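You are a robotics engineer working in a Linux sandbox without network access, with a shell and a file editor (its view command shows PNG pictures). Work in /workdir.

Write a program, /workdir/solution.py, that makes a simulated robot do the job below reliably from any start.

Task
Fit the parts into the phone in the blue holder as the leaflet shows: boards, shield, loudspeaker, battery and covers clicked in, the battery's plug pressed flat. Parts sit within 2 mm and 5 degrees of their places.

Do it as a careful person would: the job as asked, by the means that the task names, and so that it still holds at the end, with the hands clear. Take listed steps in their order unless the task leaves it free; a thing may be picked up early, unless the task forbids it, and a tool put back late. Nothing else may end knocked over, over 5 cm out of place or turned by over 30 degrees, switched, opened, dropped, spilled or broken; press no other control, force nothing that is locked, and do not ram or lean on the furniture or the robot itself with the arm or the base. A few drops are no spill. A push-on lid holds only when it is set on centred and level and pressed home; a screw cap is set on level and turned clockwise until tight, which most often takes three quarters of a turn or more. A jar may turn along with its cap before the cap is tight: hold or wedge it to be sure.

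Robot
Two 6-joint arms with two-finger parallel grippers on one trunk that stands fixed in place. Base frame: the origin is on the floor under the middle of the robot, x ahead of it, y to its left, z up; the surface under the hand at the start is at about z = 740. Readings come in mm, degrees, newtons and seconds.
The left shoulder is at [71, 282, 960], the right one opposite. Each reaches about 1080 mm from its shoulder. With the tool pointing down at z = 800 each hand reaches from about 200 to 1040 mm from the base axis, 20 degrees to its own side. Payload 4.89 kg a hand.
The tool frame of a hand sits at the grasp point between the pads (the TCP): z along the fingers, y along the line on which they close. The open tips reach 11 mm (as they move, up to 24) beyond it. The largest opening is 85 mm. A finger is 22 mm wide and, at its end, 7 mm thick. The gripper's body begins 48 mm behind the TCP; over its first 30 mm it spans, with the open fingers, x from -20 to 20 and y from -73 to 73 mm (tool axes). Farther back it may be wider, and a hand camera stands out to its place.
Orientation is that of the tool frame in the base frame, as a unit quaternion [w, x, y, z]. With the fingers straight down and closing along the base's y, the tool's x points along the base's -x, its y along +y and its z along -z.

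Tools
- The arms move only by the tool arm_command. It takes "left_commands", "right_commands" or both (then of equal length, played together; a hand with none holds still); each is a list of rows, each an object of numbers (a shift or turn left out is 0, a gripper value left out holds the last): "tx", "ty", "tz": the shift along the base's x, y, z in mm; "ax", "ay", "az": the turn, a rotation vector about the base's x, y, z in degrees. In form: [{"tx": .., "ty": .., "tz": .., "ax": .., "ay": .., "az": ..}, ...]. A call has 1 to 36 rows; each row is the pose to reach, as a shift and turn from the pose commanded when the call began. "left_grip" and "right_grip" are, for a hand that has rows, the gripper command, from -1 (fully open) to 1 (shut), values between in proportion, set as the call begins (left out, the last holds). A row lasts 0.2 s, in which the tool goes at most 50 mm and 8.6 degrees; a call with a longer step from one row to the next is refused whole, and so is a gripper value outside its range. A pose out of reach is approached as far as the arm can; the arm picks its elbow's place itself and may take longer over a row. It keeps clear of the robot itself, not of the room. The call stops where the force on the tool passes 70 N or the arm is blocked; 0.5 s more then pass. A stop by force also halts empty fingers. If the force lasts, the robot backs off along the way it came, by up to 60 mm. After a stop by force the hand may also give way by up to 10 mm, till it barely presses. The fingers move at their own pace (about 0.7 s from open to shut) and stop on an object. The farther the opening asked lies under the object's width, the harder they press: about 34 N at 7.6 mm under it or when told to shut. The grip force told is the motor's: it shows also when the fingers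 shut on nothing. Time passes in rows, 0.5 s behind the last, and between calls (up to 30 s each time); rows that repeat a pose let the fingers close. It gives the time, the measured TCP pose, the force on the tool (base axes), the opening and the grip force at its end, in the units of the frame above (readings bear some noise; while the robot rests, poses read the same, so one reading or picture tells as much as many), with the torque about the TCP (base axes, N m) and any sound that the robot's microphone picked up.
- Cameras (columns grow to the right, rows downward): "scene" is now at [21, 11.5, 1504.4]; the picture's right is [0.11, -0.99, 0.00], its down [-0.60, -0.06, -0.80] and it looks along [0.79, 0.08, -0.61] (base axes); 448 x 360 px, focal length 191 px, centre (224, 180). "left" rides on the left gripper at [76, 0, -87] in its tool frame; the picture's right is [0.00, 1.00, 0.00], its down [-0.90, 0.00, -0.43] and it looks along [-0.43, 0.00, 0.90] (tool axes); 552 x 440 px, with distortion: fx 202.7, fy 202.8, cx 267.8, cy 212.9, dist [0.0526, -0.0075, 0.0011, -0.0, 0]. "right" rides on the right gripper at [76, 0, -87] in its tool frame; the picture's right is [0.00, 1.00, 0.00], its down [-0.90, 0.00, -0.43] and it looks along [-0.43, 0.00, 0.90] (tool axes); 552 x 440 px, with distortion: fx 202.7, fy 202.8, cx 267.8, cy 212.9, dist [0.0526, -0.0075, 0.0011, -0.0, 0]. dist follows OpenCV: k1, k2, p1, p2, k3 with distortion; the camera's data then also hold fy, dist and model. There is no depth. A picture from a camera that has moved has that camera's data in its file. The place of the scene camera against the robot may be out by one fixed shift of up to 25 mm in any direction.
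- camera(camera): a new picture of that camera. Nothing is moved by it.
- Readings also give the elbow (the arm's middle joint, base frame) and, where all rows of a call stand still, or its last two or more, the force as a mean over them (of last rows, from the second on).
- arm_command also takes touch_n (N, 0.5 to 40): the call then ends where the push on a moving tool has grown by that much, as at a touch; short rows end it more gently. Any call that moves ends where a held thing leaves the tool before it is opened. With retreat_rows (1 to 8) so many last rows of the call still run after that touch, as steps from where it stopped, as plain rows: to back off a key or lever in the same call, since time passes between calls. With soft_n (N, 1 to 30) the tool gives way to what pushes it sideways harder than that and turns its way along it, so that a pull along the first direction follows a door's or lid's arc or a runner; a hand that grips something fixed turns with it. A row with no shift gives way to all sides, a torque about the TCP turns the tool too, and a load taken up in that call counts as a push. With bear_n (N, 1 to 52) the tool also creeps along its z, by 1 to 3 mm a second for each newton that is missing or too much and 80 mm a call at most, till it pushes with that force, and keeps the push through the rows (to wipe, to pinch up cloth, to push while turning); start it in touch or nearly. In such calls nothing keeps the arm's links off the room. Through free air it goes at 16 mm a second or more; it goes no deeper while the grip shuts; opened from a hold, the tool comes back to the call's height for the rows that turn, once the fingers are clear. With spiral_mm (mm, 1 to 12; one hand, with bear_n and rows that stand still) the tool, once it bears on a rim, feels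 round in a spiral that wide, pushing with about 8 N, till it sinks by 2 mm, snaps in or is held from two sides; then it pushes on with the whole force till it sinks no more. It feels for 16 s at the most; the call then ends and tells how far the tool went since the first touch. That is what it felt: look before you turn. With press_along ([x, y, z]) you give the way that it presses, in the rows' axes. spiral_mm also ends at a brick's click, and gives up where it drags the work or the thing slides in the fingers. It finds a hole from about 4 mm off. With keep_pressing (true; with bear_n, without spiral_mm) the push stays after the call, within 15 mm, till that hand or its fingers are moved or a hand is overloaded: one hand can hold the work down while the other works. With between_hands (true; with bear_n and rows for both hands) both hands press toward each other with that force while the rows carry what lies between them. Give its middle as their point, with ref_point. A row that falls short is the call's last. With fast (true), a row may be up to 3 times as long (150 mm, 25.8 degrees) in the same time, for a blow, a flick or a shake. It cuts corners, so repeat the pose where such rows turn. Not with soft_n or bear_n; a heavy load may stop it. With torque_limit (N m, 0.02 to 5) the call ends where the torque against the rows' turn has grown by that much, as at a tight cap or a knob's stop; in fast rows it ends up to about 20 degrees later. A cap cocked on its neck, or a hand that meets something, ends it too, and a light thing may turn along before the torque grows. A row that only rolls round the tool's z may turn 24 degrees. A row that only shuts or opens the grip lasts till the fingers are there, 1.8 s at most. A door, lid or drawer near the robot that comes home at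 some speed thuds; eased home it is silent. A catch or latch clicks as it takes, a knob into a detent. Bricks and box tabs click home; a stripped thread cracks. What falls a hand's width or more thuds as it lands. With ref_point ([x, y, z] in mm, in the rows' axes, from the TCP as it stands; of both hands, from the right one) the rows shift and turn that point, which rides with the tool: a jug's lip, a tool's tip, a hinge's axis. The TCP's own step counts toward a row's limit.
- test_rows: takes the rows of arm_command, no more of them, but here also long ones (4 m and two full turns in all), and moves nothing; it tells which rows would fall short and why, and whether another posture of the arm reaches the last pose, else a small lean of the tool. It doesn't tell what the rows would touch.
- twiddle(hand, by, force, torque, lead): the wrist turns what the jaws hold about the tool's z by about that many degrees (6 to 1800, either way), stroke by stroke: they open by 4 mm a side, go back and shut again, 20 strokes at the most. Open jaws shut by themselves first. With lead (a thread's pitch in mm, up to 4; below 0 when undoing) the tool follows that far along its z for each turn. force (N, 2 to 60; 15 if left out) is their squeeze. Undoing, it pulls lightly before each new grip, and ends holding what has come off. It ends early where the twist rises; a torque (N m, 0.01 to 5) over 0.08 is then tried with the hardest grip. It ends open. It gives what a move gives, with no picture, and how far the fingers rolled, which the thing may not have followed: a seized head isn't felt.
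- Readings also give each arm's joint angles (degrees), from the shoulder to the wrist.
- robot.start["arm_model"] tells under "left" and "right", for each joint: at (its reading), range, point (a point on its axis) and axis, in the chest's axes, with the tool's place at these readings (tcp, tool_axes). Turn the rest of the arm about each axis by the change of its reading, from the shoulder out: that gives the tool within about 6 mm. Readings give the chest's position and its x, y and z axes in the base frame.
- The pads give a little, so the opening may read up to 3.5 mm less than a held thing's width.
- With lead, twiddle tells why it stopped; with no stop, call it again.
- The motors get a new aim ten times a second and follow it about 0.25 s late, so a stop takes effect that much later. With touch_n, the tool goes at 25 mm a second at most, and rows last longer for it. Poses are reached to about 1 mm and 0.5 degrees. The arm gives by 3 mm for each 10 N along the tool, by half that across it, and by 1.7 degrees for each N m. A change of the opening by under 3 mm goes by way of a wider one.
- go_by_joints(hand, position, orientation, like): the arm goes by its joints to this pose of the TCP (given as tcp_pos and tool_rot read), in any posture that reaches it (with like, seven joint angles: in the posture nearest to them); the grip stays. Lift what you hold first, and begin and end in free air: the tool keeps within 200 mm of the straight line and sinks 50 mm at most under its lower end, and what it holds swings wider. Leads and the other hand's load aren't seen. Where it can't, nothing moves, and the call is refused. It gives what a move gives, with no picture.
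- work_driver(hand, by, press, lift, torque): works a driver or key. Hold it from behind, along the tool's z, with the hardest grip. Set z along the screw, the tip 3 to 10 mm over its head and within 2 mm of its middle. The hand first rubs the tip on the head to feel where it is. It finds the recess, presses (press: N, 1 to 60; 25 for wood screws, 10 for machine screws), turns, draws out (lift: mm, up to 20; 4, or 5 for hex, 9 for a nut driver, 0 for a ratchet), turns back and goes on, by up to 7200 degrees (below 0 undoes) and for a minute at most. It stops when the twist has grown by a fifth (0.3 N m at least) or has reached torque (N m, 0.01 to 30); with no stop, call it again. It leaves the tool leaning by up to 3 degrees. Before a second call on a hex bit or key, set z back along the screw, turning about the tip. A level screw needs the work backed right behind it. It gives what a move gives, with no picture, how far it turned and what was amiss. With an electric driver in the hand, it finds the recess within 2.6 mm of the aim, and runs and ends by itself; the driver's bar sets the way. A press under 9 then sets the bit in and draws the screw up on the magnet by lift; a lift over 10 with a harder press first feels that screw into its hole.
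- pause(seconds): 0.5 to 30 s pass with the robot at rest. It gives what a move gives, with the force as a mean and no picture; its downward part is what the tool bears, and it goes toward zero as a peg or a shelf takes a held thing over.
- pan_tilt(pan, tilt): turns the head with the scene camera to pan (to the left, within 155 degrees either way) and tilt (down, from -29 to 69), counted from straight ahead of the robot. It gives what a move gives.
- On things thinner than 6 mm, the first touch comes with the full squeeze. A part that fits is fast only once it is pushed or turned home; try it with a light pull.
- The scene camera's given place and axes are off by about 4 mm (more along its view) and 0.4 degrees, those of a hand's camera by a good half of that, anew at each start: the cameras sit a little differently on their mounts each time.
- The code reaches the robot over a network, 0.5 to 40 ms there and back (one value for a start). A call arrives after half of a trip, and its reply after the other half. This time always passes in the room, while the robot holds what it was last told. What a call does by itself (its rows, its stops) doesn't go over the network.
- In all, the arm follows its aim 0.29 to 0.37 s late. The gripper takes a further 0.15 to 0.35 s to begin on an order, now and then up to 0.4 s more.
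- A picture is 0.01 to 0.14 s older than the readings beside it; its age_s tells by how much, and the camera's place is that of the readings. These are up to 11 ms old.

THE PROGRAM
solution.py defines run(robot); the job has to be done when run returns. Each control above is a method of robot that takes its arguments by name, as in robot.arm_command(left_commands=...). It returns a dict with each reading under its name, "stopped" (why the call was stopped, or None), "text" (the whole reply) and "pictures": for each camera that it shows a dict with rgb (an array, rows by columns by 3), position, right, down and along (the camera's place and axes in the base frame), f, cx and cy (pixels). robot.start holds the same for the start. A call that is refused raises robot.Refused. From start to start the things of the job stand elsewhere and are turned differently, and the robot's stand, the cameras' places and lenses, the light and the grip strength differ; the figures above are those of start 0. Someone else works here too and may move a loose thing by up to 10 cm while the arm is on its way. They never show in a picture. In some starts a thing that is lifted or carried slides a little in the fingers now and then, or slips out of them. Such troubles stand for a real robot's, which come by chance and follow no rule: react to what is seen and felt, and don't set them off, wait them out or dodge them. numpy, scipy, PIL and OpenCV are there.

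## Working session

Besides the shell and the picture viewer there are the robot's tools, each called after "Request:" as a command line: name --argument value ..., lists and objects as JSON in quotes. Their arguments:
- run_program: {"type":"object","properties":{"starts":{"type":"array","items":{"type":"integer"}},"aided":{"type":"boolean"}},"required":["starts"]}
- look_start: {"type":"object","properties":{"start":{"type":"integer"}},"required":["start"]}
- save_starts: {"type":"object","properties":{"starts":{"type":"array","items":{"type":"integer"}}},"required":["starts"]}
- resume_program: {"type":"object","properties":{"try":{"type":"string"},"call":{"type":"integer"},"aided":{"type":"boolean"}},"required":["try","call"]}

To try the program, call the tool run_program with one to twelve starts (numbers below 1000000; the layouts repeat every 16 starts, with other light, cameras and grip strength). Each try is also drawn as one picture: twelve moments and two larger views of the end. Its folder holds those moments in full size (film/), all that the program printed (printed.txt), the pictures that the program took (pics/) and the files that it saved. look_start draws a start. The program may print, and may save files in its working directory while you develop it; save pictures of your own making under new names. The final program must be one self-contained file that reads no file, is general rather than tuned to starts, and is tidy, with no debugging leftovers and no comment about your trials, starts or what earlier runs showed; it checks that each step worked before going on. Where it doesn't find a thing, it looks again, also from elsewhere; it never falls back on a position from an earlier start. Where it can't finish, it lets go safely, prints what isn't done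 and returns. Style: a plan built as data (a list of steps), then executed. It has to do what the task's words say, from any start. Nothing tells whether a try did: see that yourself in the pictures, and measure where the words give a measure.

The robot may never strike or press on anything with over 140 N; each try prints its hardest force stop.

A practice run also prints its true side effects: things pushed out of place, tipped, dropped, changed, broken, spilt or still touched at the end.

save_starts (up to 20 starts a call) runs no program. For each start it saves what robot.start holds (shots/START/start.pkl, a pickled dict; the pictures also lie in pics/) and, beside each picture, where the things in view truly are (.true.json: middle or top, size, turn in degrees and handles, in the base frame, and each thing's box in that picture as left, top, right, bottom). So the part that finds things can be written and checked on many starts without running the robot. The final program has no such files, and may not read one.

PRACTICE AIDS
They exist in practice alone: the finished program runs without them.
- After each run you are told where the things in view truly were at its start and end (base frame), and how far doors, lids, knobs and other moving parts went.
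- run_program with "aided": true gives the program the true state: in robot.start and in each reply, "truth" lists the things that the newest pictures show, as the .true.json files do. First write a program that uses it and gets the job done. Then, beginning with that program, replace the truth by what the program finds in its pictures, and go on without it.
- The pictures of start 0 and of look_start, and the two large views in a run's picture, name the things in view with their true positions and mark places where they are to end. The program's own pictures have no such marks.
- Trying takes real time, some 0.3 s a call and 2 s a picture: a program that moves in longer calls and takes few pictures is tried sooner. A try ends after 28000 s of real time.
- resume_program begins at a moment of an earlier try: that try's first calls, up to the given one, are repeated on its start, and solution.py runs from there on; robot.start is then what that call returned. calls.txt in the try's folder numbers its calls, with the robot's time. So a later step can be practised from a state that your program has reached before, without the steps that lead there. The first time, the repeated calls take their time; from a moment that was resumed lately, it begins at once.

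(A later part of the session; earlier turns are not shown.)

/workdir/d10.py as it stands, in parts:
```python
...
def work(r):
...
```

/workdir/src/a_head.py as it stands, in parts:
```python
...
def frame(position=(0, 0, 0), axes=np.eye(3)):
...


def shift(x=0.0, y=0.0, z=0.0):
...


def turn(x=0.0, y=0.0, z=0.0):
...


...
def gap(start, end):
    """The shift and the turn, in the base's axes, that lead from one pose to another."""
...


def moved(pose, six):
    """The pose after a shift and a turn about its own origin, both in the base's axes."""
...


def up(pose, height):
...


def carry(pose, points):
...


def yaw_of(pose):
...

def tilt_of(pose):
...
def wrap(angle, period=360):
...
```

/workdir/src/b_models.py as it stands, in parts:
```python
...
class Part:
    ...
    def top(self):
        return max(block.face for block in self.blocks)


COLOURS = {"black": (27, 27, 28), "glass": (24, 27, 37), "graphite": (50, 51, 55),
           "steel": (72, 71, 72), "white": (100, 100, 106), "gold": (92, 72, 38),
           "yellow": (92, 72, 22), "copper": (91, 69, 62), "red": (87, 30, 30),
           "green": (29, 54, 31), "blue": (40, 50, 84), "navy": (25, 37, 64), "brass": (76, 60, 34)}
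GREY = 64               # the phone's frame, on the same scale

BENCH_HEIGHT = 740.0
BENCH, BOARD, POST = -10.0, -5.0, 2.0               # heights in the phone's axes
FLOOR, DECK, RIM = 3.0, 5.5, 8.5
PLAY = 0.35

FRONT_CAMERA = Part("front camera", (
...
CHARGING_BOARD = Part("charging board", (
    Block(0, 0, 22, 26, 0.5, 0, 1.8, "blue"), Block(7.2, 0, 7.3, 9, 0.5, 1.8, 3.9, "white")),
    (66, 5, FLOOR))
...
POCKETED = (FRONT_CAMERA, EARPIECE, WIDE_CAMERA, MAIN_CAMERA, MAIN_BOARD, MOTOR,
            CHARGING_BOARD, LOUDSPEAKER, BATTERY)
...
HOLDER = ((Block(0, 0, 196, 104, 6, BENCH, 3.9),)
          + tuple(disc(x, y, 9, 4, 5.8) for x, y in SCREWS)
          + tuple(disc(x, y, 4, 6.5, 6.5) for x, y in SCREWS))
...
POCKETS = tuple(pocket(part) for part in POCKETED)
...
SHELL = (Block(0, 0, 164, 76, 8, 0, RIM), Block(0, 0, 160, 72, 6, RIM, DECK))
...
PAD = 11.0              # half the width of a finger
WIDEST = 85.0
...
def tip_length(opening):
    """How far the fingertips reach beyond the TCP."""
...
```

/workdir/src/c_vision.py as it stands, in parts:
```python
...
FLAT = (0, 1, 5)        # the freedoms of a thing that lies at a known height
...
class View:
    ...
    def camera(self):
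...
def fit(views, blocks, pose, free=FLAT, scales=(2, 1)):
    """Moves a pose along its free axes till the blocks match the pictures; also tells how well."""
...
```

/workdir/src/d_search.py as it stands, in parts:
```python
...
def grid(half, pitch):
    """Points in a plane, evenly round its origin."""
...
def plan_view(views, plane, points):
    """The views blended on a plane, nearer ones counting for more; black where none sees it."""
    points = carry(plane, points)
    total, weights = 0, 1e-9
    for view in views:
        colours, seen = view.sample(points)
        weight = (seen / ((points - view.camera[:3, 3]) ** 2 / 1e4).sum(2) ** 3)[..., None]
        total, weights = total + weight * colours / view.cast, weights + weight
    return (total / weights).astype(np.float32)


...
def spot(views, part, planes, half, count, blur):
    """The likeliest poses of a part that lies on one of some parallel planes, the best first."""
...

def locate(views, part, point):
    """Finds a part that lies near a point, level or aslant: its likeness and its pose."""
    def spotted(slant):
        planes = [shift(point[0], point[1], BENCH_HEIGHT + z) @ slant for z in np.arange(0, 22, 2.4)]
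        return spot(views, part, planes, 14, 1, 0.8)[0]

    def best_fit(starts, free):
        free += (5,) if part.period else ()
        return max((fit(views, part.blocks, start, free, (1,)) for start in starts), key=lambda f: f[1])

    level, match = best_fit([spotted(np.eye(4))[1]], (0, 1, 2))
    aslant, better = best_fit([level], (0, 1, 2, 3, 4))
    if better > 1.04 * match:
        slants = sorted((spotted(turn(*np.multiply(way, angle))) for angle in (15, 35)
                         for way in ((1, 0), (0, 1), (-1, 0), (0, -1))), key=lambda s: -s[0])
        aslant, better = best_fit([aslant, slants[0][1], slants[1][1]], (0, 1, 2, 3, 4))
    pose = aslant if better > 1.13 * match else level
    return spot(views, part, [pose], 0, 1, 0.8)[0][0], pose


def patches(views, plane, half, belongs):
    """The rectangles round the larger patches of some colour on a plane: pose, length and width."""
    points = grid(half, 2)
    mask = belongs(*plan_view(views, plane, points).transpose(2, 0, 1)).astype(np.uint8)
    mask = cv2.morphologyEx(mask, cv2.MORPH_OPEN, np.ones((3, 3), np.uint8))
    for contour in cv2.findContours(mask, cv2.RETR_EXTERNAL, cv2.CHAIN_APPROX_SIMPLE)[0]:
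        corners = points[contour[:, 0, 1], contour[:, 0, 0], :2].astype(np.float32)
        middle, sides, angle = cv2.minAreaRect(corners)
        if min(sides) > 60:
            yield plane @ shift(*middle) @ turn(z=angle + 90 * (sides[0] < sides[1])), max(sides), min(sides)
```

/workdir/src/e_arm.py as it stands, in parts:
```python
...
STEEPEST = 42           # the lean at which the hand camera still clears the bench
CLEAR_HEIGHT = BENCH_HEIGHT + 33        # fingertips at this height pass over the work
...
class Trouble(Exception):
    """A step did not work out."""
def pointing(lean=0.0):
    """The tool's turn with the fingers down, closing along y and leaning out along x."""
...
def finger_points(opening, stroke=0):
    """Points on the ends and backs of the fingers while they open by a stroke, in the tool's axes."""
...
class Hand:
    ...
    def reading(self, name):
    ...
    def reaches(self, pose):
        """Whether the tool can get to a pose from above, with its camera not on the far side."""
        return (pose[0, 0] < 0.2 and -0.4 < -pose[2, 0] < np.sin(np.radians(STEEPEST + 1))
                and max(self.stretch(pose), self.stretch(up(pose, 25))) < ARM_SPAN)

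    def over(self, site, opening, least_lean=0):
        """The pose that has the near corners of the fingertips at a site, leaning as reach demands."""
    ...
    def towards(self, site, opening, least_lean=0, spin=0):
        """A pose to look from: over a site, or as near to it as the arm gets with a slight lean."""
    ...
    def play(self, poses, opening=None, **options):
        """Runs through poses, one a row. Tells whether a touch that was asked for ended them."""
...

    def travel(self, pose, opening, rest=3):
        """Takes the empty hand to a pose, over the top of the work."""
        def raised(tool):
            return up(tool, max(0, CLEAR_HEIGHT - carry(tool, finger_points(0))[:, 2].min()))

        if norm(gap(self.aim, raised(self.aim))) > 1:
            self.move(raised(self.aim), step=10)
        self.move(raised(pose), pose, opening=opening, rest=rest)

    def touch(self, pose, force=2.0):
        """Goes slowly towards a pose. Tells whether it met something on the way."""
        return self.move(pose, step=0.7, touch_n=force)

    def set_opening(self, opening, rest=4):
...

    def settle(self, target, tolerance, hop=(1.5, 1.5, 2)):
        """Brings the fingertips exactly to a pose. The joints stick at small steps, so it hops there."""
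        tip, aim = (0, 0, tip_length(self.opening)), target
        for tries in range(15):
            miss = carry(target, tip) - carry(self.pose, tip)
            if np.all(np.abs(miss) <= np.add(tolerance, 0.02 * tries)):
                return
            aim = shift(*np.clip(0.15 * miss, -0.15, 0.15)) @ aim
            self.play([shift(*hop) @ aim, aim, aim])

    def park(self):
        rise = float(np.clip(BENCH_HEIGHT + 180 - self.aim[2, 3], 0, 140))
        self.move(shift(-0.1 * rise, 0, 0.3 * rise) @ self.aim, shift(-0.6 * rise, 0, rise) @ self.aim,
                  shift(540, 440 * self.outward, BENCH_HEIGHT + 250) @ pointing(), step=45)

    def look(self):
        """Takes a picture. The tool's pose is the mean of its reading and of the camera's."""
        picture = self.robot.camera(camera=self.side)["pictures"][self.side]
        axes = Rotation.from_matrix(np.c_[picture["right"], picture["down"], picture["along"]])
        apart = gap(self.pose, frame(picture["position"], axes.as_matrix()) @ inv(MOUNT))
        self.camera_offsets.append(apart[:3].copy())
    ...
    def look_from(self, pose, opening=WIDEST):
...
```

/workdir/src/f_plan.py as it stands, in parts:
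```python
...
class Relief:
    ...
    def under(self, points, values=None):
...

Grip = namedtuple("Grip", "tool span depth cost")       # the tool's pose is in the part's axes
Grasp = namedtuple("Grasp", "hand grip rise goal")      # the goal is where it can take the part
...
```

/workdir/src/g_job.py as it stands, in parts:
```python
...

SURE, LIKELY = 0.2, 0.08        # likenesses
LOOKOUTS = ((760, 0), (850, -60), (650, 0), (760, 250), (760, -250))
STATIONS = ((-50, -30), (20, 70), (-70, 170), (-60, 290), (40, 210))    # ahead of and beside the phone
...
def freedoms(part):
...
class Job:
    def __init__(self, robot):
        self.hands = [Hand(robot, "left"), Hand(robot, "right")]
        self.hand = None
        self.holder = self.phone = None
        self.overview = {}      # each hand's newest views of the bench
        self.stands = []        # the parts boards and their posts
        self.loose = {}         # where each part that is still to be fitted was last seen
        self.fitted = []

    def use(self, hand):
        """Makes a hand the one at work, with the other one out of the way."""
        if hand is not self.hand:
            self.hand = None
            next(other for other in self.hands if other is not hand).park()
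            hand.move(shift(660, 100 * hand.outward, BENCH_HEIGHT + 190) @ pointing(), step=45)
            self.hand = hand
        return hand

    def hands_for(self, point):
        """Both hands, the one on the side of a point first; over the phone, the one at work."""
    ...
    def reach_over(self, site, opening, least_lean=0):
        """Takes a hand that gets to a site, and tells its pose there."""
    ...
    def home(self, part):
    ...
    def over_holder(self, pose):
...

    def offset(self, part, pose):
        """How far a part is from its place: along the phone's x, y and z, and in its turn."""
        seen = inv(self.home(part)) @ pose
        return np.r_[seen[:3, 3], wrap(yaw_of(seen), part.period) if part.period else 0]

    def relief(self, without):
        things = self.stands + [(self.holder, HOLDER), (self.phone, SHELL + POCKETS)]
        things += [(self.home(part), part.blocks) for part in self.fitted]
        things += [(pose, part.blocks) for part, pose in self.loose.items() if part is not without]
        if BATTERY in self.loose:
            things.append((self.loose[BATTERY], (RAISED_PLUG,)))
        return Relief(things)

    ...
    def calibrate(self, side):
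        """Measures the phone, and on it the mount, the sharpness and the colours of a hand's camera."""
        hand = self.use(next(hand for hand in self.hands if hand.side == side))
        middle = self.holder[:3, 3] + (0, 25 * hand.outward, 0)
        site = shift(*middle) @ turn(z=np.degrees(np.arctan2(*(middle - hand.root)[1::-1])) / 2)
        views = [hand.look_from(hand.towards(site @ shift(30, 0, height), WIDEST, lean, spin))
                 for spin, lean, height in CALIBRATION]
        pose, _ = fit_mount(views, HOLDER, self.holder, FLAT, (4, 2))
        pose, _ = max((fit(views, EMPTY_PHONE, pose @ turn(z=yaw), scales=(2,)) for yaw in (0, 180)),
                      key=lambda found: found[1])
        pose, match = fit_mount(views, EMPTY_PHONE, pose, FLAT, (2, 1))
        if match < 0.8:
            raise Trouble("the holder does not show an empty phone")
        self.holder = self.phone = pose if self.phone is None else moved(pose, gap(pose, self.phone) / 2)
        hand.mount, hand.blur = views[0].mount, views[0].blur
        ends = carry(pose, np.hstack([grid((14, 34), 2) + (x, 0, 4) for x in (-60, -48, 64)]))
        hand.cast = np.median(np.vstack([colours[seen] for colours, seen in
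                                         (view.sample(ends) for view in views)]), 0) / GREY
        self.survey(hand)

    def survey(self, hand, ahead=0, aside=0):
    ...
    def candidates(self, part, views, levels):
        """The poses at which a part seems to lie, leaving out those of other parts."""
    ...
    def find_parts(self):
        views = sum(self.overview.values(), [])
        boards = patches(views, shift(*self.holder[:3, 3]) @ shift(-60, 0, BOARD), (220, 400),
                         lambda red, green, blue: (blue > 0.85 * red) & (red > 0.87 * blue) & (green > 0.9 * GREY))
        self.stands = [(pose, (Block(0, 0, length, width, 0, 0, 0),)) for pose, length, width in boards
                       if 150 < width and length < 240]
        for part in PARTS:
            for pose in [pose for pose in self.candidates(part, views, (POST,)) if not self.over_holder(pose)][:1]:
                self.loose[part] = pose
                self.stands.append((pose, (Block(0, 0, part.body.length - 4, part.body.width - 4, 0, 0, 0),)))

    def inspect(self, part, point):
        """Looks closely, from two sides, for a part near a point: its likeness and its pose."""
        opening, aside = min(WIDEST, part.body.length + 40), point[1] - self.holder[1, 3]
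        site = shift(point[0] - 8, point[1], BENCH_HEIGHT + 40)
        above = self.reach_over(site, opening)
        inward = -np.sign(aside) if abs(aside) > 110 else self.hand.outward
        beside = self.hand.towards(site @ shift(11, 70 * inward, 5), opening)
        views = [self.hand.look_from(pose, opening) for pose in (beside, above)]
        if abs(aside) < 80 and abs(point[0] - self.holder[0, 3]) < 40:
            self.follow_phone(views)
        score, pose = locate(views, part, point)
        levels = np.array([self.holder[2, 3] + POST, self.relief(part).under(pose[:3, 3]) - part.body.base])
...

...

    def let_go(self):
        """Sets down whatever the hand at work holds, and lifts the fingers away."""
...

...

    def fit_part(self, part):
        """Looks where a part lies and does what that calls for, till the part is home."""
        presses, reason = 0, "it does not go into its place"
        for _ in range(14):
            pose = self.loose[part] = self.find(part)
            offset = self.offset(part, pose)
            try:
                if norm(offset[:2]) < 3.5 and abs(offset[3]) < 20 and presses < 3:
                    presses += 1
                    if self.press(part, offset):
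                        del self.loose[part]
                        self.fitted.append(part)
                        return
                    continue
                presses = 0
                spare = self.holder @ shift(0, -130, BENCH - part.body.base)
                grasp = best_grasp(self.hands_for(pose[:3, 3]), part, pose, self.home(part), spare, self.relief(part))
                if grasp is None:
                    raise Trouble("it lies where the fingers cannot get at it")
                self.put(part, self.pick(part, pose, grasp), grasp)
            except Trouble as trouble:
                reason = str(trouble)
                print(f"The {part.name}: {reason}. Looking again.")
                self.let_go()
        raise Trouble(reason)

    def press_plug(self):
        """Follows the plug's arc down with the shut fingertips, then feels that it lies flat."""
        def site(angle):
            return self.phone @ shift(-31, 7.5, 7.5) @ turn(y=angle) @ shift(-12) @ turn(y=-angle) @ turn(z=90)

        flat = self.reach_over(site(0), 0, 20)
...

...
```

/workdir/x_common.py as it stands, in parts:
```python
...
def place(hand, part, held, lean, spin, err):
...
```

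View /workdir/pics/v.png

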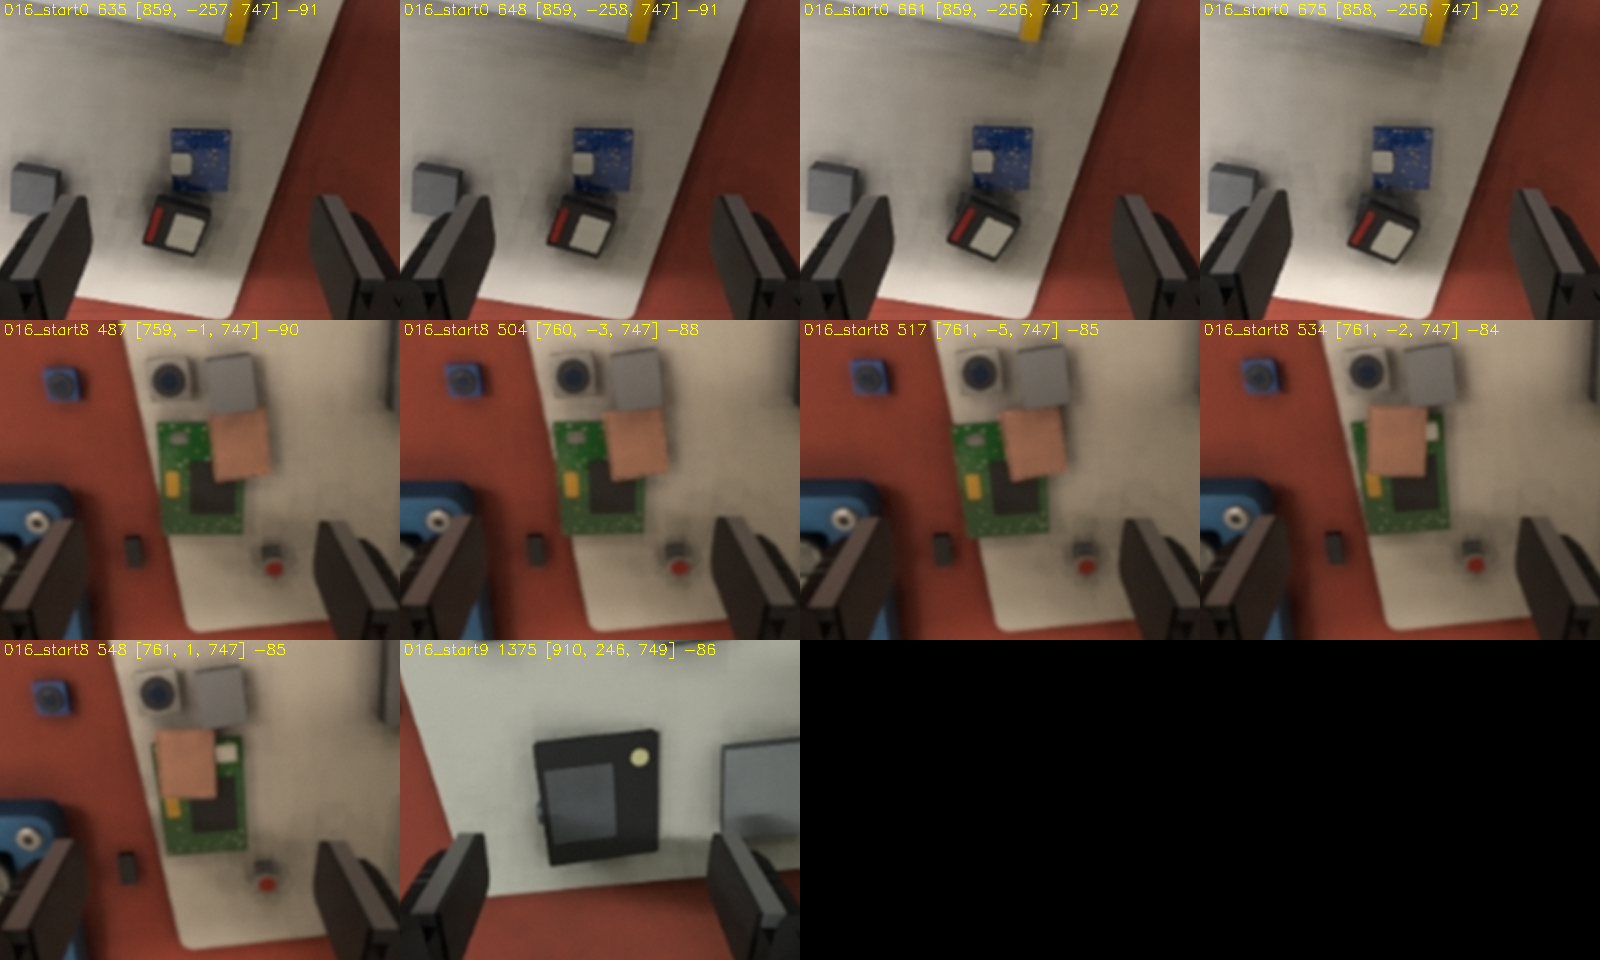

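```bash
cd /workdir && python3 - <<'E'
p='src/e_arm.py'; s=open(p).read()
s=s.replace('''        return (pose[0, 0] < 0.2 and -0.4 < -pose[2, 0] < np.sin(np.radians(STEEPEST + 1))
''','''        return (pose[0, 0] < 0.2 and abs(pose[1, 2]) < 0.4 and -0.4 < -pose[2, 0] < np.sin(np.radians(STEEPEST + 1))
''')
a=s.index("    def travel("); b=s.index("    def touch(")
s=s[:a]+'''    def trim(self, share):
        """Rows count from the commanded pose, which creeps; this draws its estimate to the measured one."""
        self.aim = moved(self.aim, gap(self.aim, self.pose) * share)

    def travel(self, pose, opening, rest=3):
        """Takes the empty hand to a pose, over the top of the work."""
        def raised(tool):
            return up(tool, max(0, CLEAR_HEIGHT - carry(tool, finger_points(0))[:, 2].min()))

        if norm(gap(self.aim, raised(self.aim))) > 1:
            self.move(raised(self.aim), step=10)
        self.move(raised(pose), pose, opening=opening, rest=rest)
        self.trim(0.15)

'''+s[b:]
a=s.index("    def settle("); b=s.index("    def park(")
s=s[:a]+'''    def settle(self, target, tolerance, hop=(1.5, 1.5, 2)):
        """Brings the fingertips to a pose, within tolerances along the pads, across them and in height.

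        The joints stick at small steps, so the hand hops there.
        """
        tip, axes = (0, 0, tip_length(self.opening)), turn(z=yaw_of(target))[:3, :3]
        for tries in range(15):
            miss = (carry(target, tip) - carry(self.pose, tip)) @ axes
            if np.all(np.abs(miss) <= np.add(tolerance, 0.02 * tries)) or norm(self.reading("wrist_force")) > 4:
                return
            self.trim(0.2)
            self.play([shift(*hop) @ target, target, target])

    def hover(self, target, opening, tolerance):
        """Takes the empty hand to just over a pose."""
        self.travel(up(target, 14), opening)
        self.move(up(target, 6), step=4, rest=1)
        self.settle(up(target, 6), tolerance)

'''+s[b:]
open(p,'w').write(s)

p='src/b_models.py'; s=open(p).read()
s=s.replace('''        return max(block.face for block in self.blocks)
''','''        return max(block.face for block in self.blocks)

    @property
    def underside(self):
        xs, ys = (np.linspace(1 - size / 2, size / 2 - 1, int(size / 2)) for size in self.body[2:4])
        return np.array(list(product(xs, ys, [self.body.base])))

    def extent(self, side):
        """Its size towards the side at some turn, and along that side."""
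        return self.body[3:1:-1] if side % 180 == 90 else self.body[2:4]
''')
s=s.replace("PLAY = 0.35\n","PLAY = 0.35             # between a part and the walls of its pocket\nAJAR = 1.4              # how high a part rests on its catches before it clicks in\n")
open(p,'w').write(s)

p='src/d_search.py'; s=open(p).read()
s=s.replace('''        weight = (seen / ((points - view.camera[:3, 3]) ** 2 / 1e4).sum(2) ** 3)[..., None]
''','''        to_camera = (view.camera[:3, 3] - points) / 100
        weight = (seen * np.maximum(to_camera @ plane[:3, 2], 0) ** 3 / (to_camera ** 2).sum(2) ** 4.5)[..., None]
''').replace("nearer ones counting for more","nearer and squarer ones counting for more")
a=s.index("def locate("); b=s.index("def patches(")
s=s[:a]+'''def locate(views, part, point, heights):
    """Finds a part that lies near a point, level or aslant: its likeness and its pose."""
    def spotted(slant):
        return spot(views, part, [shift(point[0], point[1], z) @ slant for z in heights], 14, 1, 0.8)[0]

    def best_fit(starts, free):
        fits = [fit(views, part.blocks, start, free + (5,) * bool(part.period), (1,)) for start in starts]
        return max(((match, spot(views, part, [pose], 0, 1, 0.8)[0][0], pose) for pose, match in fits),
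                   key=lambda found: found[0] + found[1])

    level = best_fit([spotted(np.eye(4))[1]], (0, 1, 2))
    aslant = best_fit([level[2]], (0, 1, 2, 3, 4))
    if aslant[0] > 1.04 * level[0] or level[1] < 0.1:
        slants = sorted((spotted(turn(*np.multiply(way, angle))) for angle in (15, 35)
                         for way in ((1, 0), (0, 1), (-1, 0), (0, -1))), key=lambda found: -found[0])
        aslant = best_fit([aslant[2], slants[0][1], slants[1][1]], (0, 1, 2, 3, 4))
    return (aslant if aslant[0] > 1.13 * level[0] or aslant[1] > level[1] + 0.08 else level)[1:]


'''+s[b:]
open(p,'w').write(s)

p='src/f_plan.py'; s=open(p).read()
s=s[:s.index("Grip = namedtuple")]+'''Grip = namedtuple("Grip", "cost tool side span depth")      # the tool's pose is in the part's axes
Grasp = namedtuple("Grasp", "cost hand tool grip grounded goal")    # the goal is where it takes the part
Push = namedtuple("Push", "cost hand tool end grounded")
ROOM = 6                # how much wider than a part the fingers are as they come down


@lru_cache(maxsize=None)
def grips(part):
    """The ways to hold a part by two opposite sides."""
    body, found = part.body, []
    depth = min(body.face - body.base + 1, 3.9)
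    for side in range(0, 360, 90 if part.period else 30):
        span, width = part.extent(side)
        for lean, aside in product(range(-40, 61, 2), (0, -0.16, 0.16, -0.32, 0.32) if width > 20 else (0,)):
            near = 1 if lean >= 0 else -1
            corner = aside * width - near * min(PAD, 0.6 / max(np.tan(np.radians(abs(lean))), 1e-6))
            tool = (turn(z=side) @ shift(0, corner, body.face - depth) @ turn(z=90)
                    @ pointing(lean) @ shift(-near * PAD, 0, -tip_length(span)))
            found.append(Grip(max(lean / 20, -lean / 8) + 5 * abs(aside), tool, side, span, depth))
    return found


@lru_cache(maxsize=None)
def pushers():
    """The ways to push along -x with the shut fingertips, their leading edge at the origin; with costs."""
    found = []
    for heading, lean in product(range(0, 360, 90), range(0, STEEPEST + 1, 6)):
        tool = turn(z=heading) @ pointing(lean)
        points = carry(tool, finger_points(0))
        low = points[points[:, 2] < points[:, 2].min() + 1.3]
        overhang = 40 / lean if heading == 180 and lean else 0
        found.append((lean / 40 + overhang, shift(-low[:, 0].min(), -low[:, 1].mean(), -low[:, 2].min()) @ tool))
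    return found


@dataclass
class Planner:
    """Chooses how to get at one part, wherever it lies."""
    part: Part
    hands: list             # the handier one first
    relief: Relief
    home: np.ndarray
    spare: np.ndarray       # open ground on which the part can be turned and gripped anew
    tried: list             # the tool's poses in earlier attempts

    def staleness(self, tool):
        return 3 * sum(norm((other - tool) * (40, 40, 40, 1)) < 9 for other in self.tried)

    def grasp(self, pose):
        """The best way to take the part home, or else to the spare place."""
        choices = []
        for grip in grips(self.part):
            tool = pose @ grip.tool
            rise = self.relief.rise(carry(tool, finger_points(grip.span + 2, ROOM - 2)))
            bite = grip.depth - max(0, rise)
            if bite < 0.9:
                continue
            cost = (grip.cost + max(0, rise - 1.1) + 10 * max(0, 1.7 - bite) + 10 * abs(tool[2, 1])
                    + 1 + tool[0, 0] + self.staleness(tool))
            for rank, hand in enumerate(self.hands):
                grasp = Grasp(cost + rank, hand, up(tool, max(0, rise)), grip, rise > -0.5, self.home)
                crosswise = abs(wrap(grip.side, self.part.period or 30)) / 45
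                choices += [grasp._replace(cost=grasp.cost + crosswise),
                            grasp._replace(cost=grasp.cost + 4, goal=self.spare)]
        for grasp in sorted(choices, key=lambda choice: choice.cost):
            if grasp.hand.reaches(grasp.tool):
                homeward = grasp.goal is self.home
                yaws = range(0, 360, homeward and self.part.period or 15)
                for yaw in sorted(yaws, key=lambda yaw: abs(wrap(yaw + homeward * grasp.grip.side))):
                    if grasp.hand.reaches(grasp.goal @ turn(z=yaw) @ grasp.grip.tool):
                        return grasp._replace(goal=grasp.goal @ turn(z=yaw))
        return None

    def push(self, pose, goal):
        """The best way to push a side of the part in to where it would be at a goal."""
        body, choices = self.part.body, []
        depth = min(body.face - body.base + 0.5, 3)
        for side, share in product(range(0, 360, 90), (0, -0.35, 0.35)):
            span, width = self.part.extent(side)
            wall, aside = goal @ turn(z=side) @ shift(span / 2), share * max(width, 13)
            edge = carry(inv(wall) @ pose @ turn(z=side),
                         [(span / 2, y, body.face) for y in (aside, -width / 2, width / 2)])
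            if edge[0, 0] < -0.4:
                continue
            sweep = np.outer(np.arange(0, edge[:, 0].max() + 4.5, 1.5), wall[:3, 0])
            for cost, pusher in pushers():
                end = wall @ shift(-0.7, edge[0, 1], edge[0, 2] - depth) @ pusher
                if not any(hand.reaches(end) for hand in self.hands):
                    continue
                rise = self.relief.rise(carry(end, finger_points(0)) + sweep[:, None])
                bite, end = depth - max(0, rise), up(end, max(0, rise))
                start = shift(*sweep[-1]) @ end
                need = min(edge[0, 0], 4) - 8 * pose[:3, 2] @ wall[:3, 0]
                cost = (cost + abs(share)) / 2 + 3 * max(0, 1.4 - bite) + 4 - need + self.staleness(start)
                choices += [Push(cost + rank, hand, start, end, rise > -0.5) for rank, hand in enumerate(self.hands)
                            if bite > 0.4 and hand.reaches(start) and hand.reaches(end)]
        return min(choices, key=lambda choice: choice.cost, default=None)

    def freeing(self, pose):
        """Pushes that slide the part on, never uphill, each with the cost of the grasp that follows it."""
        level = shift(*pose[:3, 3]) @ turn(z=yaw_of(pose))
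        for side in range(0, 360, 90):
            span, width = self.part.extent(side)
            way = (level @ turn(z=side))[:3, 0]
            front = carry(pose @ turn(z=side), [(span / 2 - 1, y, self.part.body.base)
                                                for y in np.linspace(1.5 - width / 2, width / 2 - 1.5, 20)])
            lowest = front[:, 2].max()
            for length in range(2, 48, 2):
                ground = self.relief.under(front + length * way).max()
                if ground > lowest + 1.2:
                    break
                lowest = min(lowest, ground)
                if length in (4, 8, 14, 22, 32, 46):
                    goal = shift(*length * way) @ level
                    push = self.push(pose, goal)
                    if push and gap(push.tool, push.end)[:3] @ way > 1:
                        grasp = self.grasp(up(goal, self.relief.rise(carry(goal, self.part.underside))))
                        yield push._replace(cost=push.cost + 2 + (grasp.cost + length / 15 if grasp else 30 - length / 15))

    def best(self, pose):
        """What to do next about a part that is not at its place: a grasp or a push."""
        seen = inv(self.home) @ pose
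        choices = [self.grasp(pose)]
        if norm(seen[:2, 3]) < 9 and abs(yaw_of(seen)) < 15:
            push = self.push(pose, self.home)
            choices.append(push and push._replace(cost=push.cost - 4))
        if all(choice is None or choice.cost > 3.5 for choice in choices):
            choices += self.freeing(pose)
        if not any(choices):
            raise Trouble("it lies where the fingers cannot get at it")
        return min(filter(None, choices), key=lambda choice: choice.cost)
'''
open(p,'w').write(s)

p='src/g_job.py'; s=open(p).read()
s=s.replace('''@ pointing(), step=45)
            self.hand = hand''','''@ pointing(), step=45, rest=2)
            hand.trim(1)
            self.hand = hand''')
a=s.index("    def offset("); b=s.index("    def relief(")
s=s[:a]+'''    def lies_true(self, part, pose, slack):
        """Whether a part lies well enough to be pressed. A pocket squares a part by itself."""
        seen = inv(self.home(part)) @ pose
        return (norm(seen[:2, 3]) < 1.4 * slack and tilt_of(seen) < 5 * slack
                and abs(yaw_of(seen)) < (8 if part in POCKETED else 3.6) * slack)

'''+s[b:]
a=s.index("    def inspect("); b=s.index("    def let_go(")
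s=s[:a]+'''    def inspect(self, part, point, views):
        """Looks closely for a part near a point, each time from two more sides: its likeness and its pose."""
        opening, aside = min(WIDEST, part.body.length + 40), point[1] - self.holder[1, 3]
        site = shift(point[0] - 8, point[1], BENCH_HEIGHT + 40)
        above = self.reach_over(site, opening)
        inward = -np.sign(aside) if abs(aside) > 110 else self.hand.outward
        poses = [self.hand.towards(site @ shift(11, 70 * inward, 5), opening), above]
        if views:
            poses = [self.hand.towards(site @ shift(50, 0, 5), opening, 0, spin) for spin in (0, 80 * inward)]
        views += [self.hand.look_from(pose, opening) for pose in poses]

        relief = self.relief(part)
        ground = relief.under(point + grid(16, 2))
        heights = np.arange(ground.min(), max(ground.max(), self.holder[2, 3]) + 5, 2.4)
        score, pose = locate(views, part, point, heights)
        pose = pose @ turn(z=wrap(yaw_of(inv(self.holder) @ pose), part.period or 1) - yaw_of(inv(self.holder) @ pose))
        if tilt_of(pose) > 0.1:
            return score, pose
        drops = [relief.rise(carry(pose, part.underside)), relief.rise(carry(pose, (0, 0, part.body.base)))]
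        if norm(gap(pose, self.home(part))[:2]) < 2.5:
            drops.insert(0, gap(pose, self.home(part))[2] + AJAR * part.clicks)
        elif not self.over_holder(pose):
            drops.insert(0, self.holder[2, 3] + POST - pose[2, 3])
        for drop in drops:
            if -1.3 < drop < 2:
                return score, fit(views, part.blocks, up(pose, drop), freedoms(part), (1,))[0]
        return score, pose

    def guesses(self, part):
        """Points at which to look for a part, each with its credit: where it was last, then all over."""
        if part in self.loose:
            yield self.loose.pop(part)[:3, 3], 0.15
        first, second = sorted(self.hands, key=lambda hand: hand is not self.hand)
        for hand, ahead, aside in ((first, 0, 0), (first, -50, -40), (second, 0, 0)):
            self.survey(hand, ahead, aside)
            for pose in self.candidates(part, self.overview[hand], (BENCH, BOARD, 0, DECK)):
                if any(hand.over(shift(*pose[:3, 3]), WIDEST) is not None for hand in self.hands):
                    yield pose[:3, 3], 0

    def find(self, part, doubts):
        """Tells where a part lies. Doubts are poses at which the fingers did not find it."""
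        best = (LIKELY, None)
        for point, credit in self.guesses(part):
            views = []
            for _ in range(2):
                score, pose = self.inspect(part, point, views)
                score += credit - 0.05 * sum(norm(gap(pose, doubt)[:2]) < 3 for doubt in doubts)
                best = max(best, (score, pose), key=lambda found: found[0])
                if score > SURE:
                    return pose
                if score < 0:
                    break
        if best[1] is None:
            raise Trouble("it is not in sight")
        return best[1]

    # ------------------------------------------------------------ handling

    def pick(self, part, pose, grasp):
        """Takes a part up. Returns its pose in the tool's axes."""
        hand, span, target = self.use(grasp.hand), grasp.grip.span, grasp.tool
        opening = min(WIDEST, span + ROOM)
        snug = opening - span < 3
        for _ in range(5):
            hand.hover(target, opening, (1, 0.3 if snug else 0.7, 1))
            touched = hand.touch(up(target, -3 * grasp.grounded))
            if not touched or gap(target, hand.pose)[2] < 1.3:
                break
            if not snug:
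                raise Trouble("the fingers meet something on the way down")
            seen = fit([hand.look_from(up(target, 8), opening)], part.blocks, pose, FLAT, (1,))[0]
            pose, target = seen, seen @ inv(pose) @ target
        else:
            raise Trouble("the fingers do not get down beside it")
        if touched:
            hand.move(up(hand.aim, -1))
        elif not snug and not grasp.grounded:
            hand.settle(target, (1.2, 1.2, 0.4), hop=(0.7, 0.7, 2))
        if not snug:
            hand.set_opening(span + 2, rest=2)
        hand.set_opening(span - np.interp(span, (10, 20, 50, 84), (2.5, 4, 5, 8)))
        if not hand.holding or abs(hand.opening - span) > 1:
            hand.set_opening(opening)
            raise Trouble("the fingers did not close on it")
        held = frame((inv(hand.pose) @ pose)[:3, 3] * (1, 0, 1), inv(grasp.grip.tool)[:3, :3])
        hand.move(up(hand.aim, max(10, self.holder[2, 3] + 14 - pose[2, 3])), step=6, rest=2)
        return self.in_hand(part, held)

    def in_hand(self, part, held):
        """Looks where a part sits along the pads, which centre and square it."""
        view = self.hand.look()
        expected = view.tool @ held
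        seen, match = fit([view], part.blocks, expected, (0, 1), (1,))
        if not self.hand.holding:
            raise Trouble("it is not in the fingers")
        if match < 0.5 or norm(gap(expected, seen)) > 1.6:
            return held
        return frame((inv(view.tool) @ seen)[:3, 3] * (1, 0, 1), held[:3, :3])

    def put(self, part, held, grasp):
        """Carries a part low over the clearest ground, and lets it go just over its goal."""
        hand, span = self.hand, grasp.grip.span
        del self.loose[part]
        relief = self.relief(part)

        def load(tool):
            return carry(tool, np.r_[finger_points(span, 6), carry(held, part.underside - (0, 0, 0.5))])

        def release_pose(goal):
            return up(goal @ inv(held), relief.rise(load(goal @ inv(held))) + 0.7)

        start, end = (hand.aim @ held)[:3, 3], grasp.goal[:3, 3]
        corners = [end] + list(self.holder[:3, 3] + grid((40, 200), 20).reshape(-1, 3) - (120, 0, 0))
        corner, highest = relief.way(start, end, corners, part)
        release = release_pose(grasp.goal)
        hand.move(*(up(tool, highest + 5 - load(tool)[:, 2].min())
                    for tool in (hand.aim, shift(*corner - end) @ release, release)), step=25, rest=3)
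        if not hand.holding:
            raise Trouble("it left the fingers")
        self.loose[part] = grasp.goal

        view = hand.look()
        sunk, match = fit([view], part.blocks, view.tool @ held, (2,), (1,))
        if match > 0.5 and gap(view.tool @ held, sunk)[2] < -1:
            held = inv(view.tool) @ sunk
        seen, match = fit([view], HOLDER, self.holder, scales=(1,))
        drift = gap(grasp.goal, seen @ inv(self.holder) @ grasp.goal)
        release = release_pose(moved(grasp.goal, drift / 2) if match > 0.8 and norm(drift) < 1.5 else grasp.goal)
        hand.move(release, step=3, rest=1)
        hand.settle(release, (0.3, 0.3, 0.6))
        hand.set_opening(min(WIDEST, span + 4))
        hand.move(up(hand.aim, 8), step=4)

    def push(self, part, pose, push):
        """Slides a part along with the shut fingertips."""
        hand = self.use(push.hand)
        hand.hover(push.tool, 0, (0.5, 0.5, 0.6))
        hand.touch(up(push.tool, -1 * push.grounded))
        height, way = gap(push.tool, hand.aim)[2], gap(push.tool, push.end)[:3]
        if height > 1.3:
            raise Trouble("the fingers do not get down behind it")
        start = hand.aim
        hand.touch(up(push.end, height), force=4)
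        self.loose[part] = shift(*gap(start, hand.aim)[:3] - 3 * way / norm(way)) @ pose
        back = shift(*-1.5 * way / norm(way)) @ hand.aim
        hand.move(back, back, up(back, 9), step=3)

    def press(self, part):
        """Presses a part that lies at its place down with the shut fingertips. Tells if it is home."""
        middle = self.home(part) @ shift(3 * (part is CHARGING_BOARD), 0, part.top)
        seated = self.reach_over(middle @ turn(z=90), 0, 20)
        hand = self.hand
        hand.hover(seated, 0, (0.8, 0.6, 2))
        if not hand.touch(up(seated, -3)):
            raise Trouble("there is nothing to press")
        for push in (3, 5):
            hand.move(up(hand.aim, -push), step=1, rest=2)
            height = gap(seated, hand.pose)[2]
            if self.clicked() or not part.clicks:
                break
        hand.move(up(seated, 10), step=3)
        return self.clicked() if part.clicks else -0.9 < height < 0.7

    def clicked(self):
        return any("snap" in hand.sounds for hand in self.hands)

'''+s[b:]
a=s.index("    def fit_part("); b=s.index("    def press_plug(")
s=s[:a]+'''    def fit_part(self, part):
        """Looks where a part lies and does what that calls for, till the part is home."""
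        tried, doubts, pressed = [], [], False
        for hand in self.hands:
            hand.sounds = ""
        for _ in range(ATTEMPTS):
            pose = self.loose[part] = self.find(part, doubts)
            try:
                pressed = not pressed and self.lies_true(part, pose, min(1.3, 0.95 + 0.05 * len(tried)))
                if pressed and self.press(part):
                    del self.loose[part]
                    self.fitted.append(part)
                    return
                if not pressed:
                    self.bring_home(part, pose, tried)
            except Trouble as trouble:
                print(f"The {part.name}: {trouble}. Looking again.")
                doubts.append(pose)
                self.let_go()
        raise Trouble("it does not go into its place")

    def bring_home(self, part, pose, tried):
        spare = self.holder @ shift(0, -130, BENCH - part.body.base)
        move = Planner(part, self.hands_for(pose[:3, 3]), self.relief(part), self.home(part), spare, tried).best(pose)
        tried.append(move.tool)
        if isinstance(move, Push):
            self.push(part, pose, move)
        else:
            self.put(part, self.pick(part, pose, move), move)

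'''+s[b:]
s=s.replace("self.holder = self.phone = None","self.holder = None      # the pose of the holder and of the phone in it")
s=s.replace("self.holder = self.phone = pose if self.phone is None else moved(pose, gap(pose, self.phone) / 2)","self.holder = moved(pose, gap(pose, self.holder) / 2) if self.overview else pose")
s=s.replace("[(self.holder, HOLDER), (self.phone, SHELL + POCKETS)]","[(self.holder, HOLDER + SHELL + POCKETS)]")
s=s.replace("self.phone","self.holder")
s=s.replace("SURE, LIKELY = 0.2, 0.08        # likenesses\n","SURE, LIKELY = 0.22, 0.08       # likenesses\nATTEMPTS = 24\n")
s=s.replace("part.body.length - 4, part.body.width - 4","0.7 * part.body.length, 0.7 * part.body.width")
open(p,'w').write(s)
E
grep -n "phone" src/g_job.py | head; grep -n -i "post" -r shots/0/pics/*.true.json | head -c 300
```

```text
8:STATIONS = ((-50, -30), (20, 70), (-70, 170), (-60, 290), (40, 210))    # ahead of and beside the phone
20:        self.holder = None      # the pose of the holder and of the phone in it
37:        """Both hands, the one on the side of a point first; over the phone, the one at work."""
72:    def find_phone(self):
84:        """Measures the phone, and on it the mount, the sharpness and the colours of a hand's camera."""
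95:            raise Trouble("the holder does not show an empty phone")
365:    Step("find the phone", Job.find_phone),
366:    Step("measure the phone with the left camera", Job.calibrate, ("left",)),
367:    Step("measure the phone with the right camera", Job.calibrate, ("right",)),
```

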